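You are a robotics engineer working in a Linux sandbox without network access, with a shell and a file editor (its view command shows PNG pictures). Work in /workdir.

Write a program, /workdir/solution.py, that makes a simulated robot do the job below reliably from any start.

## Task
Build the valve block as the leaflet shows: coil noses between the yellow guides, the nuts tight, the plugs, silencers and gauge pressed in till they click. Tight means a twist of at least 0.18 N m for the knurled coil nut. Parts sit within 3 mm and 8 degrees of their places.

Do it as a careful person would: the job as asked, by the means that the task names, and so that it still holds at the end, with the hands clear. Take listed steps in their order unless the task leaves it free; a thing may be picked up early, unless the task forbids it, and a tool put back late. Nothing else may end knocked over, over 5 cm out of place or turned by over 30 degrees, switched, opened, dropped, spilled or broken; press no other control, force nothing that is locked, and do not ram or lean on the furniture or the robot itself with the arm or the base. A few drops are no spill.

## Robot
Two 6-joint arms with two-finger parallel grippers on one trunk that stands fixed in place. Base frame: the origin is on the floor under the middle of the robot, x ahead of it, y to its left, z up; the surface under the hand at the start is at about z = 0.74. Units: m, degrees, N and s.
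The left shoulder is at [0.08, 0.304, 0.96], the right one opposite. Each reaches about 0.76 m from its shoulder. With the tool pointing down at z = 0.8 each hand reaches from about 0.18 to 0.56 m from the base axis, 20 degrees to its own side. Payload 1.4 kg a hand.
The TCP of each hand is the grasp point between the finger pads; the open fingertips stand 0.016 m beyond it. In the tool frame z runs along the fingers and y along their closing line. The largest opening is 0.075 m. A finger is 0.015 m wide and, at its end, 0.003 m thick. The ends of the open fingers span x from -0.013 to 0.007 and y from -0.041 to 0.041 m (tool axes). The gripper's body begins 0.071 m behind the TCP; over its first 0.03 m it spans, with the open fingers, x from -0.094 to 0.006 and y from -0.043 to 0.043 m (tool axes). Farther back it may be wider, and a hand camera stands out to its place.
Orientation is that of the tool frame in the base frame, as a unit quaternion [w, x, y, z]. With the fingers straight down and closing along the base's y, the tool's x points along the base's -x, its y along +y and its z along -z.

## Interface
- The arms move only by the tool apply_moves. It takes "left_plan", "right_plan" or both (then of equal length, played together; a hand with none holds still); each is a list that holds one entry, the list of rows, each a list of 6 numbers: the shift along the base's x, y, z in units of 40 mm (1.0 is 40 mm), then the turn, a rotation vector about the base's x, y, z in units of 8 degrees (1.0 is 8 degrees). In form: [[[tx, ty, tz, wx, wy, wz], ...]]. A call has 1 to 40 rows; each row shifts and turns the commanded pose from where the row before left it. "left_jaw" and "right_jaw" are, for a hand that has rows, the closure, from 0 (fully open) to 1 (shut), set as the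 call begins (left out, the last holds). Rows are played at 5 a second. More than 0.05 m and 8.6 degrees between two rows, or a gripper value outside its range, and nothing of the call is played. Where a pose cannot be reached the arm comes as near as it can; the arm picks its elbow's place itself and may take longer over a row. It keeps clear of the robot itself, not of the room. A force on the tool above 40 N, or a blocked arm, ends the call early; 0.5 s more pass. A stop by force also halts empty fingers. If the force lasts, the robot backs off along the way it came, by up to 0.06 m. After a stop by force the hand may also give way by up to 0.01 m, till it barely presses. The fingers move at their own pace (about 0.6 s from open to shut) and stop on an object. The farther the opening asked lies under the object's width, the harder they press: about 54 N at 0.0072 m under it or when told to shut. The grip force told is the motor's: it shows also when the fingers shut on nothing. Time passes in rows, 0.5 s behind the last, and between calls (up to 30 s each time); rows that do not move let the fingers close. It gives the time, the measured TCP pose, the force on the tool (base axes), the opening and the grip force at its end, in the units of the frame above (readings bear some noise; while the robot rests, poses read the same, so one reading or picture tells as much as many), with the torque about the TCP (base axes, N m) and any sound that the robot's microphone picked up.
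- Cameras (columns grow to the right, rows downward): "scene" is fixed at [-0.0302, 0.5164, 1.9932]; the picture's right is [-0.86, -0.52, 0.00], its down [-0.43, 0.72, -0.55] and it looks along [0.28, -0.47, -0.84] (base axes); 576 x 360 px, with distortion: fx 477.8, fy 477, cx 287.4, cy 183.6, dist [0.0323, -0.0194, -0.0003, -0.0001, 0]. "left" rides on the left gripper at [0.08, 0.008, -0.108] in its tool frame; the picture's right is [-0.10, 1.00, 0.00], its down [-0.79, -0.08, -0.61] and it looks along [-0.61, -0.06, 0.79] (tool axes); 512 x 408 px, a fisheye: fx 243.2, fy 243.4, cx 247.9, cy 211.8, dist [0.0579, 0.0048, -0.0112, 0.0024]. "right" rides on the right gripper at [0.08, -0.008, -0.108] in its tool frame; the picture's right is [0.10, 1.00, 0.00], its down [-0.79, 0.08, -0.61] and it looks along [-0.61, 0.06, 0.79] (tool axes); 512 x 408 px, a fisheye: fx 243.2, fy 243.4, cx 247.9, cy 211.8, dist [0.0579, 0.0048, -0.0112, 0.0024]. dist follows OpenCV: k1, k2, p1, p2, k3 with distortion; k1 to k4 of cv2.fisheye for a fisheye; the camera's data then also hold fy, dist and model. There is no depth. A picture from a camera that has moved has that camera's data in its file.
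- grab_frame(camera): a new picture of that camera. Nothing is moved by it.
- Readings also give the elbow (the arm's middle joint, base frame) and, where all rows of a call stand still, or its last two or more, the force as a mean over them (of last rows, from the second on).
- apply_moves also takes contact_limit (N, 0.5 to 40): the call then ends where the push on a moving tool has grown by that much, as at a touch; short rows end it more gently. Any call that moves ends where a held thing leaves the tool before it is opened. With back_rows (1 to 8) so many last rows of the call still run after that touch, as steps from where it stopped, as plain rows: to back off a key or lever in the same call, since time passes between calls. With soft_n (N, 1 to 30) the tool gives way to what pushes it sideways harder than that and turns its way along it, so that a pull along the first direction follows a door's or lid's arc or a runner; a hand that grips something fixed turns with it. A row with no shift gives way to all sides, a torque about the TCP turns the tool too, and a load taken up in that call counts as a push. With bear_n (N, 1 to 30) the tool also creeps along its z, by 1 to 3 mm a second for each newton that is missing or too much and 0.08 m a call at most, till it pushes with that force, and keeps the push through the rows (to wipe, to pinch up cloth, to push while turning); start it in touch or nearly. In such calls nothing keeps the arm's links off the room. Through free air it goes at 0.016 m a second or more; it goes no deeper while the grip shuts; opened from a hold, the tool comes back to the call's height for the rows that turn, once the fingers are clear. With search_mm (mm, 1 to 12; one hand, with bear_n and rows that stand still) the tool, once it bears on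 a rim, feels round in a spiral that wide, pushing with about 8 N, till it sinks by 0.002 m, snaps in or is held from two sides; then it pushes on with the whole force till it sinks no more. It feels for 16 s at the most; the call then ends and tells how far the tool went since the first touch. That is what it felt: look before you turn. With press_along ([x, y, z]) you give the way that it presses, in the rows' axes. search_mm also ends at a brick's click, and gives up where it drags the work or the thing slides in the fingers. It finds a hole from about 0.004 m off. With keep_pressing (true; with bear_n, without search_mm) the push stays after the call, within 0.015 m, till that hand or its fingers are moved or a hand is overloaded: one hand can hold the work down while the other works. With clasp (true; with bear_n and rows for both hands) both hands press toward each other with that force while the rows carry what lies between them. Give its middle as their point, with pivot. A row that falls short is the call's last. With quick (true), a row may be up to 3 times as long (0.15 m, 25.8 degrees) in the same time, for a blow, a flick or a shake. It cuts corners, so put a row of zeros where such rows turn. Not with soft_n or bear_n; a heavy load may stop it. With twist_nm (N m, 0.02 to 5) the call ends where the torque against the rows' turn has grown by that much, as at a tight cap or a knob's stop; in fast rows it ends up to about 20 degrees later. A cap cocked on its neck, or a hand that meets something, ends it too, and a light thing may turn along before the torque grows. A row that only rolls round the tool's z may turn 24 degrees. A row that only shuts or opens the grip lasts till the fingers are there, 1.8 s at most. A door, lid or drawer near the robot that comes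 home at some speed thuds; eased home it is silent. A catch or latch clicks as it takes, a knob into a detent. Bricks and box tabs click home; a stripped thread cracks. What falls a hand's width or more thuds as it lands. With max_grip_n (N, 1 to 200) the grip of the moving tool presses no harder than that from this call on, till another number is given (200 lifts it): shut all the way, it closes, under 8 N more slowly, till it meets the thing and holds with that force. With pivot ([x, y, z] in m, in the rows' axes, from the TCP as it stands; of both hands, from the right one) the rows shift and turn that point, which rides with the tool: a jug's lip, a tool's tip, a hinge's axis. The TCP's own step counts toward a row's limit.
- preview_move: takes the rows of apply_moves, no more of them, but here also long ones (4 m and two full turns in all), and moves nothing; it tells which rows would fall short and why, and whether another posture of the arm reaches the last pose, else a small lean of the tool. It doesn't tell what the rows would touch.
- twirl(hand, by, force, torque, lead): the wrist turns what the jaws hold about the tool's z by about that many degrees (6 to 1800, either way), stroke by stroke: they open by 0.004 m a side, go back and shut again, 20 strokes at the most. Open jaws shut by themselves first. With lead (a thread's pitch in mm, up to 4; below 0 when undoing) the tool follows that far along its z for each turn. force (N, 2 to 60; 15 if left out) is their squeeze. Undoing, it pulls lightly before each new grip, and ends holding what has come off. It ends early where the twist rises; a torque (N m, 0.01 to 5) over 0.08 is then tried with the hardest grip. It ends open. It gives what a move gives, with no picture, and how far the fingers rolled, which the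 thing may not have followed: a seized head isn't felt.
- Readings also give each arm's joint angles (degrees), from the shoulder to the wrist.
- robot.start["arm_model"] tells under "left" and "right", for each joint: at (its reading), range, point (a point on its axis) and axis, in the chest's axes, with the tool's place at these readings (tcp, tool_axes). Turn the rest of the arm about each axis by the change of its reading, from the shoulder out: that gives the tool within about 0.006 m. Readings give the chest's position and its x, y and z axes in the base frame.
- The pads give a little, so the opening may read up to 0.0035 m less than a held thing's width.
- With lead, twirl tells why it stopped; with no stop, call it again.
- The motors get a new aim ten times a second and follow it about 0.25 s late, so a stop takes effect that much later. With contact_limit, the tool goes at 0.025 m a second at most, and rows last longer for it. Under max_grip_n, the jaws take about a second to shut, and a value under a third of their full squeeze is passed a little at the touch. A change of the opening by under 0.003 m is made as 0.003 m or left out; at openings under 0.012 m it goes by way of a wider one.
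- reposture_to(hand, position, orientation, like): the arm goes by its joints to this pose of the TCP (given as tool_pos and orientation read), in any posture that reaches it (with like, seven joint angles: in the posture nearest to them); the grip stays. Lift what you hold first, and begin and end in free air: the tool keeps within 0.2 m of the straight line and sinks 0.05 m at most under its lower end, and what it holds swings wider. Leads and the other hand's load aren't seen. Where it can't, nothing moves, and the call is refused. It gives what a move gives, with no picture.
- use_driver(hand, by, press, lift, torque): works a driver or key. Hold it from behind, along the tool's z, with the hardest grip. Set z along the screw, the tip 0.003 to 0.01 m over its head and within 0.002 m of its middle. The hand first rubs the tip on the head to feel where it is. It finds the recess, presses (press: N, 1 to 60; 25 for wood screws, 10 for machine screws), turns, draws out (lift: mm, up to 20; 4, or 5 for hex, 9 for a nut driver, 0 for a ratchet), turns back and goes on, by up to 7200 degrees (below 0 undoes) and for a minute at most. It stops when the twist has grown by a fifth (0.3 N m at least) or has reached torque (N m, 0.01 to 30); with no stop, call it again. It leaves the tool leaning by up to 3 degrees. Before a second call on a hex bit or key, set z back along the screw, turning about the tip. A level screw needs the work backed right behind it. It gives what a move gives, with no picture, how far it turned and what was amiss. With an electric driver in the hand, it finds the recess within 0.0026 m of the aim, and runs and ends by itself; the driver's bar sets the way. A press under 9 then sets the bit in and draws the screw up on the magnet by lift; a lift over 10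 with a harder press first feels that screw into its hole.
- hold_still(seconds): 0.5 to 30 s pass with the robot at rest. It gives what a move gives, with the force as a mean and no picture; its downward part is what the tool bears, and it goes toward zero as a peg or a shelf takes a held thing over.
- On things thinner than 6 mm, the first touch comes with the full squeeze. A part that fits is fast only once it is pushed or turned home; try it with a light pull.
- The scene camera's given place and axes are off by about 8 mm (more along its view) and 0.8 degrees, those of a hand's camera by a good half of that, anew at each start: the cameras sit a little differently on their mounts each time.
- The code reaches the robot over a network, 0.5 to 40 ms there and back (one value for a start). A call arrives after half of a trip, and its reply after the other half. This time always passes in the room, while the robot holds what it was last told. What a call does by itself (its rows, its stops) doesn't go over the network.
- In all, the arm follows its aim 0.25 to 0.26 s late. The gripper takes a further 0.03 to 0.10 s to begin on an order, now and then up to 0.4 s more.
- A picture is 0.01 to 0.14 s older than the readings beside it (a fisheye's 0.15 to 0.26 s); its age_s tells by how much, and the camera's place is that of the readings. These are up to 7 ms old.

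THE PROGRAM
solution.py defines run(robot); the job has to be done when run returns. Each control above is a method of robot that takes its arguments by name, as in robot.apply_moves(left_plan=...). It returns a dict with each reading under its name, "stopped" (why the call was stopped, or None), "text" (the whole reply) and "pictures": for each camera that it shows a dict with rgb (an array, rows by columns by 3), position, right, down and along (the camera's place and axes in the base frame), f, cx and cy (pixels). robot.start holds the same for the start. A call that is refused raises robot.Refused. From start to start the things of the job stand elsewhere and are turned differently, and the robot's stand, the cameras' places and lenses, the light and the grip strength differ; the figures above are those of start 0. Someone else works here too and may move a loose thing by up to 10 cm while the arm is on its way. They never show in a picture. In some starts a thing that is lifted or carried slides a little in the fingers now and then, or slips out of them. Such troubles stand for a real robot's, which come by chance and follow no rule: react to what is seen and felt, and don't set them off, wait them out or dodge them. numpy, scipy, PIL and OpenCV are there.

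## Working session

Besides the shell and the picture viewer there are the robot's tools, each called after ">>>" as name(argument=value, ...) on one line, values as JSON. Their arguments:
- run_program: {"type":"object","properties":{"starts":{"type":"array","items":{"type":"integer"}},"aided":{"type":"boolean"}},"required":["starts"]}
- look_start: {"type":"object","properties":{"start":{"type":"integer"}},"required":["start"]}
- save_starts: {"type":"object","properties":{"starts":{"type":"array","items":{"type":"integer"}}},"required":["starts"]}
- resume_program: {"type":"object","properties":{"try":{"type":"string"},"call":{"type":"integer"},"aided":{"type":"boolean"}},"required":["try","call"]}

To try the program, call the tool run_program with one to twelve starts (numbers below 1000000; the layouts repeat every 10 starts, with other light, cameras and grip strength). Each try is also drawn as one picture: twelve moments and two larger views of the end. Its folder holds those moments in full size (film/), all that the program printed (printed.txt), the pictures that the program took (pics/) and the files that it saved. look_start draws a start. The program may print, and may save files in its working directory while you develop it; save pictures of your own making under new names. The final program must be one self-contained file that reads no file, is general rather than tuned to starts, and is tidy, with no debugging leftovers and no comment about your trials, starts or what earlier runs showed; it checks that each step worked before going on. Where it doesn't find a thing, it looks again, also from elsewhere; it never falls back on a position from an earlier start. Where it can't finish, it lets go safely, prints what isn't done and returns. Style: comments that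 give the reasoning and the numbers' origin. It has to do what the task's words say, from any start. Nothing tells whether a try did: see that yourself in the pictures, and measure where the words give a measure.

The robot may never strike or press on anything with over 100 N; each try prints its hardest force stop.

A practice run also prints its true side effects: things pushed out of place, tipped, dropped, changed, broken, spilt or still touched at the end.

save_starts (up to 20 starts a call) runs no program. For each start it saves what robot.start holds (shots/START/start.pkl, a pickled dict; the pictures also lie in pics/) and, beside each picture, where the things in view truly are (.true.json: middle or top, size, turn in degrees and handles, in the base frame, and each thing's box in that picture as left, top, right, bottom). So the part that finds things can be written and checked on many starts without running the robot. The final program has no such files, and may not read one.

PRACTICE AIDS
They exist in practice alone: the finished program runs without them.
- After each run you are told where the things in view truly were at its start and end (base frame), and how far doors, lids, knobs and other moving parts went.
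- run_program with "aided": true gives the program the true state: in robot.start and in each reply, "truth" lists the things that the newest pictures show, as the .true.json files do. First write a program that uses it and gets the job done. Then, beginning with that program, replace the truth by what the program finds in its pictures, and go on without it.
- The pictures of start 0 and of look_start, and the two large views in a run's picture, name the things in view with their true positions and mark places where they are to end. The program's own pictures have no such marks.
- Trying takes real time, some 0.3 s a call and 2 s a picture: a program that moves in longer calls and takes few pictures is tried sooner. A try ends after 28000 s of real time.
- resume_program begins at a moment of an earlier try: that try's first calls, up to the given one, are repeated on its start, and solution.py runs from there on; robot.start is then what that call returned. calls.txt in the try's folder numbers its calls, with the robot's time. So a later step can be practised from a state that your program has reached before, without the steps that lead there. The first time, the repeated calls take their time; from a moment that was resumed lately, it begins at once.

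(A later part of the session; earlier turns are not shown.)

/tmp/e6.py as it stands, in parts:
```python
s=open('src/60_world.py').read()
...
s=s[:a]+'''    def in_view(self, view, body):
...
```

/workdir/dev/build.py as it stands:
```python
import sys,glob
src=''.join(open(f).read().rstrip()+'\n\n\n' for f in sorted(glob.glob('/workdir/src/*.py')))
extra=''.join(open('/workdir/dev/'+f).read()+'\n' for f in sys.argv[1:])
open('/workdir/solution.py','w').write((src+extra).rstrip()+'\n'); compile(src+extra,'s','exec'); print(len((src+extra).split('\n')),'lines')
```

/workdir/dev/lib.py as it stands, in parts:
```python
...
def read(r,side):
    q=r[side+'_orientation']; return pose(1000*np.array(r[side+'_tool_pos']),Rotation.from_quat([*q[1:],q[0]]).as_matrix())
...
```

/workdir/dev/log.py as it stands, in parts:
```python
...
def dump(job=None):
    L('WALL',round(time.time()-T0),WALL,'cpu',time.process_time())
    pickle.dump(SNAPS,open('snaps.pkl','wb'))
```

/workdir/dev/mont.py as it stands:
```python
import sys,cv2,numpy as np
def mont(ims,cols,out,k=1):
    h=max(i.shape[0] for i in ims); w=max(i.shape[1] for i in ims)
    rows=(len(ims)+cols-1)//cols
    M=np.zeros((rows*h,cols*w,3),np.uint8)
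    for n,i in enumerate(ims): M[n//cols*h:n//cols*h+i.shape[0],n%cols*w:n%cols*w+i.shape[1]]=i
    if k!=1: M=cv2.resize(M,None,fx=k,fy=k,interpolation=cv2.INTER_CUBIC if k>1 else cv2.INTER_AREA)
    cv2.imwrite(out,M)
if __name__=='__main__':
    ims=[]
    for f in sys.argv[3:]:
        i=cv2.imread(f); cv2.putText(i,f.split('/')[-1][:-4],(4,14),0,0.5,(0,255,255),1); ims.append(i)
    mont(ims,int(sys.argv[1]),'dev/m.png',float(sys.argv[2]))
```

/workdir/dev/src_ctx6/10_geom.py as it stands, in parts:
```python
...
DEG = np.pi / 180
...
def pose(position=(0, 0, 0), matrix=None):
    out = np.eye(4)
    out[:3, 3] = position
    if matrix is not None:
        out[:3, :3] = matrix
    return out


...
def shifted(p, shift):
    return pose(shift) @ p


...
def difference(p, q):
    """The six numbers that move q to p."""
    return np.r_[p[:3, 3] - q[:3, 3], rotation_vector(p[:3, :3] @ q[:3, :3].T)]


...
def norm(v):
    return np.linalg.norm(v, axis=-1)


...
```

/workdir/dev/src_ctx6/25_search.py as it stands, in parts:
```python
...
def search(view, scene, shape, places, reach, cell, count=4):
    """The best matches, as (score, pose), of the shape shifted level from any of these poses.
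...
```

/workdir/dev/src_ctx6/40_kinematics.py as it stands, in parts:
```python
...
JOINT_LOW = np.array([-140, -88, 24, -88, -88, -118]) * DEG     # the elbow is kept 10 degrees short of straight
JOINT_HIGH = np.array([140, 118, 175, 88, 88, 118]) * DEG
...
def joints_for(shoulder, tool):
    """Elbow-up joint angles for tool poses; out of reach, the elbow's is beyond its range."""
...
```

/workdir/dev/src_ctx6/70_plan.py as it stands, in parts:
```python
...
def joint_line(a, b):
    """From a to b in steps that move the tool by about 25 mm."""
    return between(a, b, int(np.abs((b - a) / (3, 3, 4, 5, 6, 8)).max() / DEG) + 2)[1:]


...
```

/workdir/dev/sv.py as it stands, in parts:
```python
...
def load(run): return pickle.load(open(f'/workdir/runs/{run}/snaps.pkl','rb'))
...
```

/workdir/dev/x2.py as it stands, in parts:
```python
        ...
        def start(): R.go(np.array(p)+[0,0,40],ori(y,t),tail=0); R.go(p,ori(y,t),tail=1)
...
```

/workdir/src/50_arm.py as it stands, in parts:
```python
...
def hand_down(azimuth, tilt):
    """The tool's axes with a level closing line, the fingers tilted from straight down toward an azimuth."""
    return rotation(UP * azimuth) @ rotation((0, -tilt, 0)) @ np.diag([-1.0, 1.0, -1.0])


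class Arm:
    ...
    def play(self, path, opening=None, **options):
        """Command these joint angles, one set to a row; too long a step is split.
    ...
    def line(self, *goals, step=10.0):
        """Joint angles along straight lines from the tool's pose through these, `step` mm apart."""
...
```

View /workdir/dev/m.png

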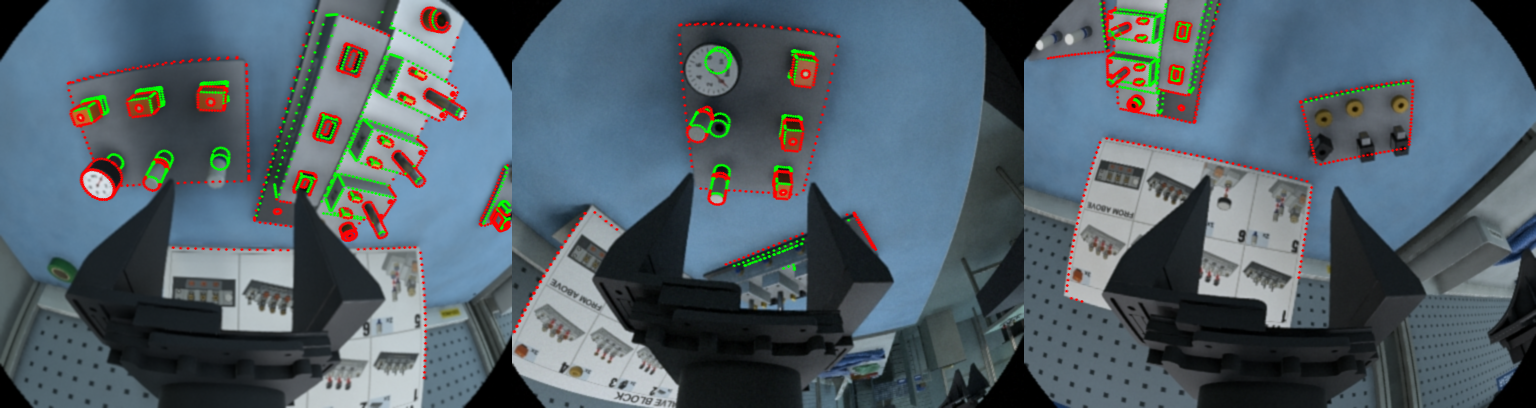

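```bash
cd /workdir/dev; grep -il -E "dither|wiggle|shake" *.py; head -c 1800 x3.py; echo; echo ----; cat > t40.py <<'E'
import re,glob,numpy as np
# pick heights: tool z after the glide, after settling, and closing widths / lift
for f in sorted(glob.glob('/workdir/runs/013_start*/log.txt')):
    L=open(f).read().split('\n'); out=[]
    for i,l in enumerate(L):
        m=re.search(r'\] take (\w)\w+ (\w+) w([\d.]+) tilt(-?\d+) \[(.*)\]',l)
        if not m: continue
        seq=[]
        for k in L[i+1:i+22]:
            p=re.search(r'play \w (\d+) tool \[\s*(\S+)\s+(\S+)\s+(\S+)\s*\] F \[\s*(\S+)\s+(\S+)\s+(\S+)\s*\] w (\S+)',k)
            if re.search(r'\] (insert|set_down|TROUBLE|take|let_go)',k): break
            if p: seq.append([float(x) for x in p.groups()])
        c=[j for j,s in enumerate(seq) if s[0]==1]
        if not c or c[0]+1>=len(seq): continue
        j=c[0]; kind=m[2]; t=np.radians(float(m[4])); h,d=dict(coil=(19,6),nut=(11,9),plug=(22.5,7),silencer=(34,3),gauge=(33,6))[kind]; z0=float(m[5].split()[2]); goal=round(z0/10)*10+h+d*np.cos(t)
        g=max(k for k in range(j) if seq[k][0]>2)
        out.append(f"{kind[0]}{m[4]}:{seq[g][3]-goal:+.0f}>{seq[j][3]-goal:+.1f}({j-g-1}) up{seq[j+1][3]-seq[j][3]:.0f} F{seq[j+1][6]:.0f}")
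    print(f[-15:-8],'; '.join(out))
E
python3 t40.py
```

```text
def insert(job,arm,seat):
    part=arm.held; D=TRAVEL[part.name]; W=job.world
    seat=job.carry_to(arm,seat,D+12); CTX['seat']=seat
    def above(rise,off=(0,0)): return shifted(seat,np.r_[off,rise])@inverse(arm.grip)
    foot=lambda: arm.grip[:3,3]
    arm.glide(above(D+3),step=3); W.look(arm); arm.settle(above(D+3),foot(),0.5,1.2); W.look(arm)
    for k in range(10):
        off=np.zeros(2) if k<2 else 1.0*np.array([np.cos(k*2.4),np.sin(k*2.4)])
        arm.settle(above(D+2.5,off),foot(),0.5,1.2)
        lag=arm.aim-arm.q; lag[1:4]=0
        arm.play([arm.calibration.joints(above(D-z,off))+lag for z in(-1,1,3,5,7,8,8)])
        z=(inverse(seat)@part.pose)[2,3]
        if z<D-2.5: break
        arm.glide(above(D+4))
    else: L('NOT IN'); raise Trouble('not in')
    L('IN after',k)
    W.look(arm)
    here=part.pose; z=(inverse(seat)@part.pose)[2,3]
    if z>10: arm.glide(shifted(here,-UP*(z-3))@inverse(arm.grip),step=4)
    for F in dict(coil=(2,4,6),nut=(2,4)).get(part.name,(3,6,9,12,15,18,21,24,27)):
        q=arm.calibration.joints(shifted(arm.tool,-UP*1.5)); arm.play([q+arm.yielding(q,foot(),-UP*F)]*3)
    W.look(arm)
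    if part.name=='nut':
        c=part.position; T=arm.tool
        for a in range(5):
            arm.play([*[ (q:=arm.calibration.joints(turned(T,-UP*(a*12+b)*DEG,c)))+arm.yielding(q,foot(),-UP*3) for b in(6,12,12)]])
    job.let_go(arm,'home'); W.look(arm); CTX['seat']=None
    share,count,_=fit(W.look(arm)[0],W.scene(),{part:spread((1,1,3),(1,1,3))}); L('FINAL',part.name,as_six(inverse(seat)@part.pose)*D6,share[part])
def run(robot):
    job=Job(Spy(robot))
    try:
        job.survey(); job.take_stock(); L('stock',[(p.name,p.position) for p in job.world.scene()])
        for kind,seat in [SEATS[i] for i in(0,3,6,9,11)]:
            seat=job.wo
----
start10 c35:+5>-0.0(2) up17 F-1; c40:+1>+1.2(0) up14 F-2; c50:+7>+0.8(2) up13 F-1; n-10:+4>-1.2(1) up20 F-2; n25:-0>+0.7(2) up16 F-2; n25:+7>+2.0(1) up17 F-0; n-5:+2>-3.2(4) up22 F-1
start11 c30:+6>-0.5(1) up14 F-2; c25:+2>-0.2(1) up23 F-2; c30:+4>+0.8(1) up16 F-1; c15:+3>+0.4(1) up22 F-2; c35:+4>+1.8(1) up14 F-1; c10:+2>-0.7(2) up22 F-2; n-5:+5>+0.4(1) up19 F-1; n0:+4>+0.2(2) up21 F-2; n0:+5>-0.6(1) up18 F-2; p40:+3>-0.4(1) up22 F-1; p30:+4>-3.1(4) up9 F-3
start12 c50:+6>-1.4(4) up13 F-2
start13 c30:+6>-0.5(4) up16 F-2; c25:+2>-0.1(2) up21 F-2; c35:+5>-1.2(4) up14 F-2; c20:+2>+0.2(1) up18 F-2; c45:+3>-0.3(4) up13 F-2; c15:+1>-0.4(1) up16 F-1; n-10:-1>-1.9(4) up15 F-1; n-5:+4>-1.2(4) up18 F-2; n0:+3>+1.1(4) up18 F-1; p40:+6>+1.0(1) up23 F-1; p40:+4>-0.4(2) up17 F-1; p0:+3>+0.5(2) up22 F-1; p20:+4>+0.8(2) up21 F-1; s35:+3>+1.2(2) up19 F-1; s50:+6>+4.0(4) up18 F-1; g25:+4>-2.7(4) up18 F-1
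start14 c45:+3>-0.8(1) up17 F-2; c40:+3>-0.3(1) up18 F-2; c50:+0>-0.7(3) up17 F-3; n40:+2>+0.6(1) up21 F-2; n45:+1>+0.1(3) up21 F-2; n40:+4>+1.2(1) up20 F-1; p25:+4>-0.6(1) up20 F-1; p35:+3>-0.2(3) up18 F-1; p15:+1>+0.6(1) up18 F-2; s25:+4>-3.0(4) up18 F-1; s25:+3>-2.8(4) up18 F-1; g30:+3>+1.0(2) up15 F-2; g45:+3>-0.4(2) up20 F-2
start15 c45:+3>-0.8(1) up17 F-1; c40:+4>+1.0(1) up17 F-2; c35:+4>+0.5(1) up18 F-1; n45:+1>+0.9(4) up20 F-2; n35:+4>+0.2(1) up21 F-1; n30:+1>+0.6(2) up20 F-1; p45:+4>+0.1(4) up23 F-1; p30:+3>+0.6(1) up22 F-2; p20:+4>-0.5(1) up23 F-0; s5:+5>+0.1(2) up21 F-1; s5:+5>+0.0(1) up21 F0; g15:+2>-0.6(1) up19 F-2; g50:+2>+0.2(2) up21 F-2
start16 c50:-4>-1.0(2) up13 F-1; c20:+5>-0.0(1) up17 F-1; c10:+4>-1.1(2) up20 F-3; c50:+5>-0.1(1) up16 F-0; n30:+2>+1.1(3) up14 F-1; n0:+3>-0.2(2) up22 F-1; n0:+4>-0.3(2) up21 F-2; n30:+6>+1.5(1) up18 F-1; p10:+4>+0.3(3) up21 F-1; p0:+3>-0.2(1) up20 F-1; p0:+1>-0.3(1) up21 F0; s10:+3>+0.0(1) up20 F-1; s5:+3>-0.9(4) up20 F-1; g15:+1>-1.2(1) up18 F-2
start17 c40:+4>-0.1(2) up18 F-2; c30:+4>-2.1(3) up16 F-2; c30:+4>-1.0(4) up16 F-2; n35:+2>+0.8(4) up20 F-2; n25:+4>+0.1(1) up18 F-3; n0:-0>-1.3(0) up20 F-1; p55:+5>+0.2(1) up20 F-1; p30:+5>-3.5(4) up7 F-4; p30:+13>+8.9(4) up17 F-1; p40:+4>-5.1(4) up6 F-4; p40:+1>-1.5(4) up16 F-1; s30:+3>-1.1(2) up18 F-1; s30:+3>-0.1(1) up18 F-1; g60:+0>-1.3(3) up14 F-2
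start18 c30:+6>+0.2(3) up15 F-2; c30:+7>-2.9(4) up14 F-2; c30:+3>+0.2(1) up16 F-2; n0:+3>-0.8(3) up16 F0; n-5:+5>+1.5(3) up18 F-1; n0:+3>+0.3(1) up19 F-2; p10:+2>+0.0(1) up23 F-0; p0:+2>+1.0(1) up22 F0; p0:+4>+0.5(1) up22 F-1; s5:+3>+0.6(1) up22 F-1; s5:+4>+4.0(4) up22 F-1; g15:+1>-0.6(3) up19 F-1
start19 c40:+5>+1.3(3) up14 F-2; c20:+4>-0.3(1) up17 F-1; c10:+4>-0.5(3) up22 F-1; c20:+4>-0.7(1) up16 F-2; c10:+4>+0.1(1) up21 F-1; n30:+3>+0.7(1) up17 F-1; n0:+3>-2.5(2) up17 F-1; n0:+3>-0.3(3) up20 F-1; n35:-0>+0.3(0) up17 F-1; p20:+2>-2.1(4) up20 F-0; p15:+1>+0.3(1) up20 F0; p20:+3>-1.7(4) up19 F-1; s30:+4>-2.3(4) up18 F-0; s30:+3>-2.6(4) up18 F-1; g35:+2>-1.4(1) up16 F-1
```

```bash
cd /workdir; cat > dev/xb.py <<'E'
import pickle
DB=np.array([.16,.45,.55,.4,.3,.24])*DEG
def run(robot):
    rng=np.random.default_rng(int(abs(robot.start['left_tool_pos'][0])*1e4)); out=[]
    side=('left','right')[rng.integers(2)]
    arm=Arm(robot,side); n=0
    while n<7:
        p=np.array([rng.uniform(380,620),-arm.mirror*rng.uniform(-120,330),rng.uniform(870,885)])
        az=np.arctan2(*(p-arm.shoulder)[1::-1])+rng.uniform(-40,40)*DEG
        T=pose(p,hand_down(az,rng.uniform(0,45)*DEG)); q=joints_for(arm.shoulder,T)
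        if np.minimum(q-JOINT_LOW,JOINT_HIGH-q).min()<6*DEG or q[2]>80*DEG: continue
        n+=1
        def rec(name): out.append((name,n,q,arm.aim,arm.q,difference(arm.reading,T),arm.joint_angles))
        for name in('old','damp','ff','d1','d2','d3','d4'):
            a=joints_for(arm.shoulder,shifted(T,np.r_[rng.normal(size=2)*2,28])); arm.play([*joint_line(arm.aim,a),a])
            path=arm.line(T,step=7); s=np.array([1,1,-1,1,1,1])
            if name=='ff':
                d=DB*np.tanh((path[-1]-arm.q)/(.3*DEG))*.8; arm.play([*(path+d),q+d,q+d]); rec(name); arm.play([q]*2); rec('ff+'); continue
            arm.play([*path,q,q]); rec('glide')
            if name in('old','damp'):
                for k in range(3):
                    arm.play([q+np.clip(arm.aim-arm.q,-.8*DEG,.8*DEG)]*2 if name=='old' else [arm.aim+.7*(q-arm.q)]*4); rec(name+str(k))
                continue
            amp={'d1':np.linspace(1.5,.3,10),'d2':np.linspace(1.5,.3,8),'d3':np.linspace(2.5,.5,10),'d4':np.linspace(1.5,.5,14)}[name]
            rows=[q+(-1)**k*A*DB*s for k,A in enumerate(amp) for _ in range(2 if name=='d2' else 1)]
            arm.play([*rows,q]); rec(name)
    pickle.dump(out,open('out.pkl','wb'))
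E
python3 dev/build.py xb.py
```

```text
1972 lines
```

>>> run_program(starts=[11,13,17,18], aided=true)

```text
start 11: the program ran to its end; ended at 300 s after 176 calls; force stops 0; side effects: none; picture: runs/015_start11/film.png
truly, at the start (base frame, m): valve manifold middle [0.53, 0.104, 0.791], turned 99.0 degrees; solenoid coil middle [0.598, 0.462, 0.765], turned -70.0 degrees; solenoid coil middle [0.618, 0.406, 0.765], turned -70.0 degrees; solenoid coil middle [0.639, 0.349, 0.765], turned -70.0 degrees; knurled coil nut middle [0.541, 0.462, 0.758], turned -47.0 degrees; knurled coil nut middle [0.556, 0.383, 0.758], turned -70.0 degrees; knurled coil nut middle [0.577, 0.327, 0.758], turned -70.0 degrees; indicator plug middle [0.435, -0.125, 0.764], turned -74.0 degrees; indicator plug middle [0.452, -0.182, 0.764], turned -74.0 degrees; indicator plug middle [0.469, -0.24, 0.764], turned -74.0 degrees; silencer middle [0.498, -0.106, 0.773], turned -74.0 degrees; silencer middle [0.515, -0.163, 0.773], turned -74.0 degrees; pressure gauge middle [0.532, -0.221, 0.771], turned -74.0 degrees; fittings holder middle [0.486, -0.172, 0.752], turned -74.0 degrees; solenoid holder middle [0.59, 0.396, 0.749], turned -70.0 degrees
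truly, at the end (base frame, m): valve manifold middle [0.53, 0.104, 0.791], turned 99.0 degrees; solenoid coil middle [0.598, 0.462, 0.765], turned -70.0 degrees; solenoid coil middle [0.618, 0.406, 0.765], turned -70.0 degrees; solenoid coil middle [0.639, 0.349, 0.765], turned -70.0 degrees; knurled coil nut middle [0.541, 0.462, 0.758], turned -47.0 degrees; knurled coil nut middle [0.556, 0.383, 0.758], turned -70.0 degrees; knurled coil nut middle [0.577, 0.327, 0.758], turned -70.0 degrees; indicator plug middle [0.435, -0.125, 0.764], turned -74.0 degrees; indicator plug middle [0.452, -0.182, 0.764], turned -74.0 degrees; indicator plug middle [0.469, -0.24, 0.764], turned -74.0 degrees; silencer middle [0.498, -0.106, 0.773], turned -74.0 degrees; silencer middle [0.515, -0.163, 0.773], turned -74.0 degrees; pressure gauge middle [0.532, -0.221, 0.771], turned -74.0 degrees; fittings holder middle [0.486, -0.172, 0.752], turned -74.0 degrees; solenoid holder middle [0.59, 0.396, 0.749], turned -70.0 degrees; leaflet middle [0.841, 0.163, 0.873], turned -92.0 degrees

start 13: the program ran to its end; ended at 306 s after 176 calls; force stops 0; side effects: none; picture: runs/015_start13/film.png
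truly, at the start (base frame, m): valve manifold middle [0.548, 0.109, 0.791], turned 94.0 degrees; solenoid coil middle [0.649, 0.446, 0.765], turned -103.0 degrees; solenoid coil middle [0.636, 0.388, 0.765], turned -103.0 degrees; solenoid coil middle [0.622, 0.329, 0.765], turned -103.0 degrees; knurled coil nut middle [0.564, 0.447, 0.758], turned -176.0 degrees; knurled coil nut middle [0.571, 0.403, 0.758], turned -103.0 degrees; knurled coil nut middle [0.558, 0.344, 0.758], turned -103.0 degrees; indicator plug middle [0.443, -0.126, 0.764], turned -77.0 degrees; indicator plug middle [0.441, -0.204, 0.764], turned 158.0 degrees; indicator plug middle [0.469, -0.243, 0.764], turned -77.0 degrees; silencer middle [0.507, -0.112, 0.773], turned -77.0 degrees; silencer middle [0.521, -0.17, 0.773], turned -77.0 degrees; pressure gauge middle [0.534, -0.229, 0.771], turned -77.0 degrees; fittings holder middle [0.491, -0.177, 0.752], turned -77.0 degrees; solenoid holder middle [0.606, 0.395, 0.749], turned -103.0 degrees
truly, at the end (base frame, m): valve manifold middle [0.548, 0.109, 0.791], turned 94.0 degrees; solenoid coil middle [0.649, 0.446, 0.765], turned -103.0 degrees; solenoid coil middle [0.636, 0.388, 0.765], turned -103.0 degrees; solenoid coil middle [0.622, 0.329, 0.765], turned -103.0 degrees; knurled coil nut middle [0.564, 0.447, 0.758], turned -176.0 degrees; knurled coil nut middle [0.571, 0.403, 0.758], turned -103.0 degrees; knurled coil nut middle [0.558, 0.344, 0.758], turned -103.0 degrees; indicator plug middle [0.443, -0.126, 0.764], turned -77.0 degrees; indicator plug middle [0.441, -0.204, 0.764], turned 158.0 degrees; indicator plug middle [0.469, -0.243, 0.764], turned -77.0 degrees; silencer middle [0.507, -0.112, 0.773],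 turned -77.0 degrees; silencer middle [0.521, -0.17, 0.773], turned -77.0 degrees; pressure gauge middle [0.534, -0.229, 0.771], turned -77.0 degrees; fittings holder middle [0.491, -0.177, 0.752], turned -77.0 degrees; leaflet middle [0.8, -0.027, 0.873], turned -98.0 degrees; solenoid holder middle [0.606, 0.395, 0.749], turned -103.0 degrees

start 17: the program ran to its end; ended at 302 s after 176 calls; force stops 0; side effects: none; picture: runs/015_start17/film.png
truly, at the start (base frame, m): valve manifold middle [0.585, 0.125, 0.791], turned -167.0 degrees; solenoid coil middle [0.599, 0.459, 0.765], turned -114.0 degrees; solenoid coil middle [0.575, 0.404, 0.765], turned -114.0 degrees; solenoid coil middle [0.55, 0.35, 0.765], turned -114.0 degrees; knurled coil nut middle [0.523, 0.483, 0.758], turned -18.0 degrees; knurled coil nut middle [0.514, 0.431, 0.758], turned -114.0 degrees; knurled coil nut middle [0.49, 0.376, 0.758], turned -114.0 degrees; indicator plug middle [0.522, -0.077, 0.764], turned -118.0 degrees; indicator plug middle [0.493, -0.13, 0.764], turned -118.0 degrees; indicator plug middle [0.465, -0.183, 0.764], turned -118.0 degrees; silencer middle [0.58, -0.109, 0.773], turned -118.0 degrees; silencer middle [0.558, -0.177, 0.773], turned -102.0 degrees; pressure gauge middle [0.523, -0.214, 0.771], turned -118.0 degrees; solenoid holder middle [0.547, 0.417, 0.749], turned -114.0 degrees; fittings holder middle [0.525, -0.147, 0.752], turned -118.0 degrees
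truly, at the end (base frame, m): valve manifold middle [0.585, 0.125, 0.791], turned -167.0 degrees; solenoid coil middle [0.599, 0.459, 0.765], turned -114.0 degrees; solenoid coil middle [0.575, 0.404, 0.765], turned -114.0 degrees; solenoid coil middle [0.55, 0.35, 0.765], turned -114.0 degrees; knurled coil nut middle [0.523, 0.483, 0.758], turned -18.0 degrees; knurled coil nut middle [0.514, 0.431, 0.758], turned -114.0 degrees; knurled coil nut middle [0.49, 0.376, 0.758], turned -114.0 degrees; indicator plug middle [0.522, -0.077, 0.764], turned -118.0 degrees; indicator plug middle [0.493, -0.13, 0.764], turned -118.0 degrees; indicator plug middle [0.465, -0.183, 0.764], turned -118.0 degrees; silencer middle [0.58, -0.109, 0.773], turned -118.0 degrees; silencer middle [0.558, -0.177, 0.773], turned -102.0 degrees; pressure gauge middle [0.523, -0.214, 0.771], turned -118.0 degrees; fittings holder middle [0.525, -0.147, 0.752], turned -118.0 degrees; leaflet middle [0.876, 0.08, 0.873], turned -85.0 degrees; solenoid holder middle [0.547, 0.417, 0.749], turned -114.0 degrees

start 18: the program ran to its end; ended at 292 s after 176 calls; force stops 0; side effects: none; picture: runs/015_start18/film.png
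truly, at the start (base frame, m): valve manifold middle [0.404, -0.239, 0.791], turned -179.0 degrees; solenoid coil middle [0.447, 0.153, 0.765], turned -53.0 degrees; solenoid coil middle [0.483, 0.105, 0.765], turned -53.0 degrees; solenoid coil middle [0.521, 0.036, 0.765], turned 81.0 degrees; knurled coil nut middle [0.394, 0.113, 0.758], turned -53.0 degrees; knurled coil nut middle [0.432, 0.052, 0.759], turned 114.0 degrees; knurled coil nut middle [0.467, 0.018, 0.758], turned -53.0 degrees; indicator plug middle [0.367, -0.372, 0.764], turned -79.0 degrees; indicator plug middle [0.356, -0.417, 0.764], turned 15.0 degrees; indicator plug middle [0.389, -0.49, 0.764], turned -79.0 degrees; silencer middle [0.432, -0.36, 0.773], turned -79.0 degrees; silencer middle [0.443, -0.419, 0.773], turned -79.0 degrees; pressure gauge middle [0.454, -0.478, 0.771], turned -79.0 degrees; solenoid holder middle [0.459, 0.087, 0.749], turned -53.0 degrees; fittings holder middle [0.413, -0.425, 0.752], turned -79.0 degrees
truly, at the end (base frame, m): valve manifold middle [0.404, -0.239, 0.791], turned -179.0 degrees; solenoid coil middle [0.447, 0.153, 0.765], turned -53.0 degrees; solenoid coil middle [0.483, 0.105, 0.765], turned -53.0 degrees; solenoid coil middle [0.521, 0.036, 0.765], turned 81.0 degrees; knurled coil nut middle [0.394, 0.113, 0.758], turned -53.0 degrees; knurled coil nut middle [0.432, 0.052, 0.759], turned 114.0 degrees; knurled coil nut middle [0.467, 0.018, 0.758], turned -53.0 degrees; indicator plug middle [0.367, -0.372, 0.764], turned -79.0 degrees; indicator plug middle [0.356, -0.417, 0.764], turned 15.0 degrees; indicator plug middle [0.389, -0.49, 0.764], turned -79.0 degrees; silencer middle [0.432, -0.36, 0.773], turned -79.0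 degrees; silencer middle [0.443, -0.419, 0.773], turned -79.0 degrees; pressure gauge middle [0.454, -0.478, 0.771], turned -79.0 degrees; solenoid holder middle [0.459, 0.087, 0.749], turned -53.0 degrees; leaflet middle [0.718, -0.133, 0.873], turned -87.0 degrees; fittings holder middle [0.413, -0.425, 0.752], turned -79.0 degrees
```

```bash
cd /workdir/dev; cat > t41.py <<'E'
from lib import *
O=sum([pickle.load(open(f,'rb')) for f in glob.glob(f'../runs/{sys.argv[1]}_start*/out.pkl')],[])
for name in dict.fromkeys(o[0] for o in O):
    R=[o for o in O if o[0]==name]; e=np.array([[o[5][:2]@(np.cos(o[2][0]),np.sin(o[2][0])),o[5][:2]@(-np.sin(o[2][0]),np.cos(o[2][0])),o[5][2]] for o in R]); dq=np.array([o[4]-o[2] for o in R])/DEG
    print(f'{name:6s}',len(R),'mean',e.mean(0),'sd',e.std(0),'|xy| med/90',np.percentile(norm(e[:,:2]),[50,90]),'|z|',np.percentile(np.abs(e[:,2]),[50,90]),'dq sd',dq.std(0))
E
python3 t41.py 015
```

```text
glide  168 mean [-0.21 -0.46  0.96] sd [1.07 0.73 3.28] |xy| med/90 [0.99 2.05] |z| [2.92 4.85] dq sd [0.09 0.38 0.53 0.39 0.18 0.17]
old0   28 mean [-0.3  -0.31 -0.29] sd [0.85 0.53 1.25] |xy| med/90 [0.98 1.56] |z| [0.94 1.78] dq sd [0.07 0.26 0.52 0.35 0.21 0.19]
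old1   28 mean [-0.14  0.04 -0.84] sd [0.69 0.61 1.31] |xy| med/90 [0.71 1.35] |z| [0.8  2.41] dq sd [0.06 0.21 0.4  0.31 0.17 0.17]
old2   28 mean [ 0.19  0.1  -0.74] sd [0.73 0.46 2.08] |xy| med/90 [0.77 1.23] |z| [0.95 3.5 ] dq sd [0.07 0.19 0.45 0.33 0.17 0.15]
damp0  28 mean [-0.24 -0.33 -0.18] sd [0.57 0.43 1.59] |xy| med/90 [0.59 1.28] |z| [1.17 2.58] dq sd [0.06 0.2  0.45 0.35 0.08 0.13]
damp1  28 mean [-0.04 -0.12 -0.21] sd [0.74 0.37 1.22] |xy| med/90 [0.66 1.34] |z| [0.63 2.19] dq sd [0.06 0.17 0.34 0.23 0.1  0.11]
damp2  28 mean [ 0.26 -0.13  0.01] sd [0.77 0.45 1.31] |xy| med/90 [0.76 1.43] |z| [0.58 2.09] dq sd [0.06 0.16 0.4  0.25 0.11 0.14]
ff     28 mean [-1.12 -0.3  -1.91] sd [1.09 0.63 2.14] |xy| med/90 [1.35 2.67] |z| [1.97 4.43] dq sd [0.07 0.28 0.46 0.3  0.1  0.13]
ff+    28 mean [-0.72 -0.28 -1.17] sd [0.92 0.73 1.67] |xy| med/90 [1.07 2.38] |z| [1.06 3.8 ] dq sd [0.09 0.24 0.4  0.28 0.1  0.11]
d1     28 mean [-0.37 -0.53 -0.58] sd [0.69 0.86 1.07] |xy| med/90 [1.2  1.87] |z| [0.75 1.78] dq sd [0.09 0.17 0.35 0.32 0.1  0.11]
d2     28 mean [-0.07 -0.61 -0.63] sd [0.68 0.74 1.47] |xy| med/90 [0.84 1.97] |z| [1.19 2.42] dq sd [0.09 0.2  0.39 0.32 0.13 0.15]
d3     28 mean [-0.38 -0.34 -0.91] sd [0.64 0.77 1.33] |xy| med/90 [0.96 1.82] |z| [1.03 2.48] dq sd [0.1  0.2  0.33 0.31 0.11 0.13]
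d4     28 mean [-0.35 -0.57 -0.7 ] sd [0.74 0.89 1.58] |xy| med/90 [1.19 1.87] |z| [1.29 2.51] dq sd [0.1  0.17 0.37 0.28 0.1  0.12]
```

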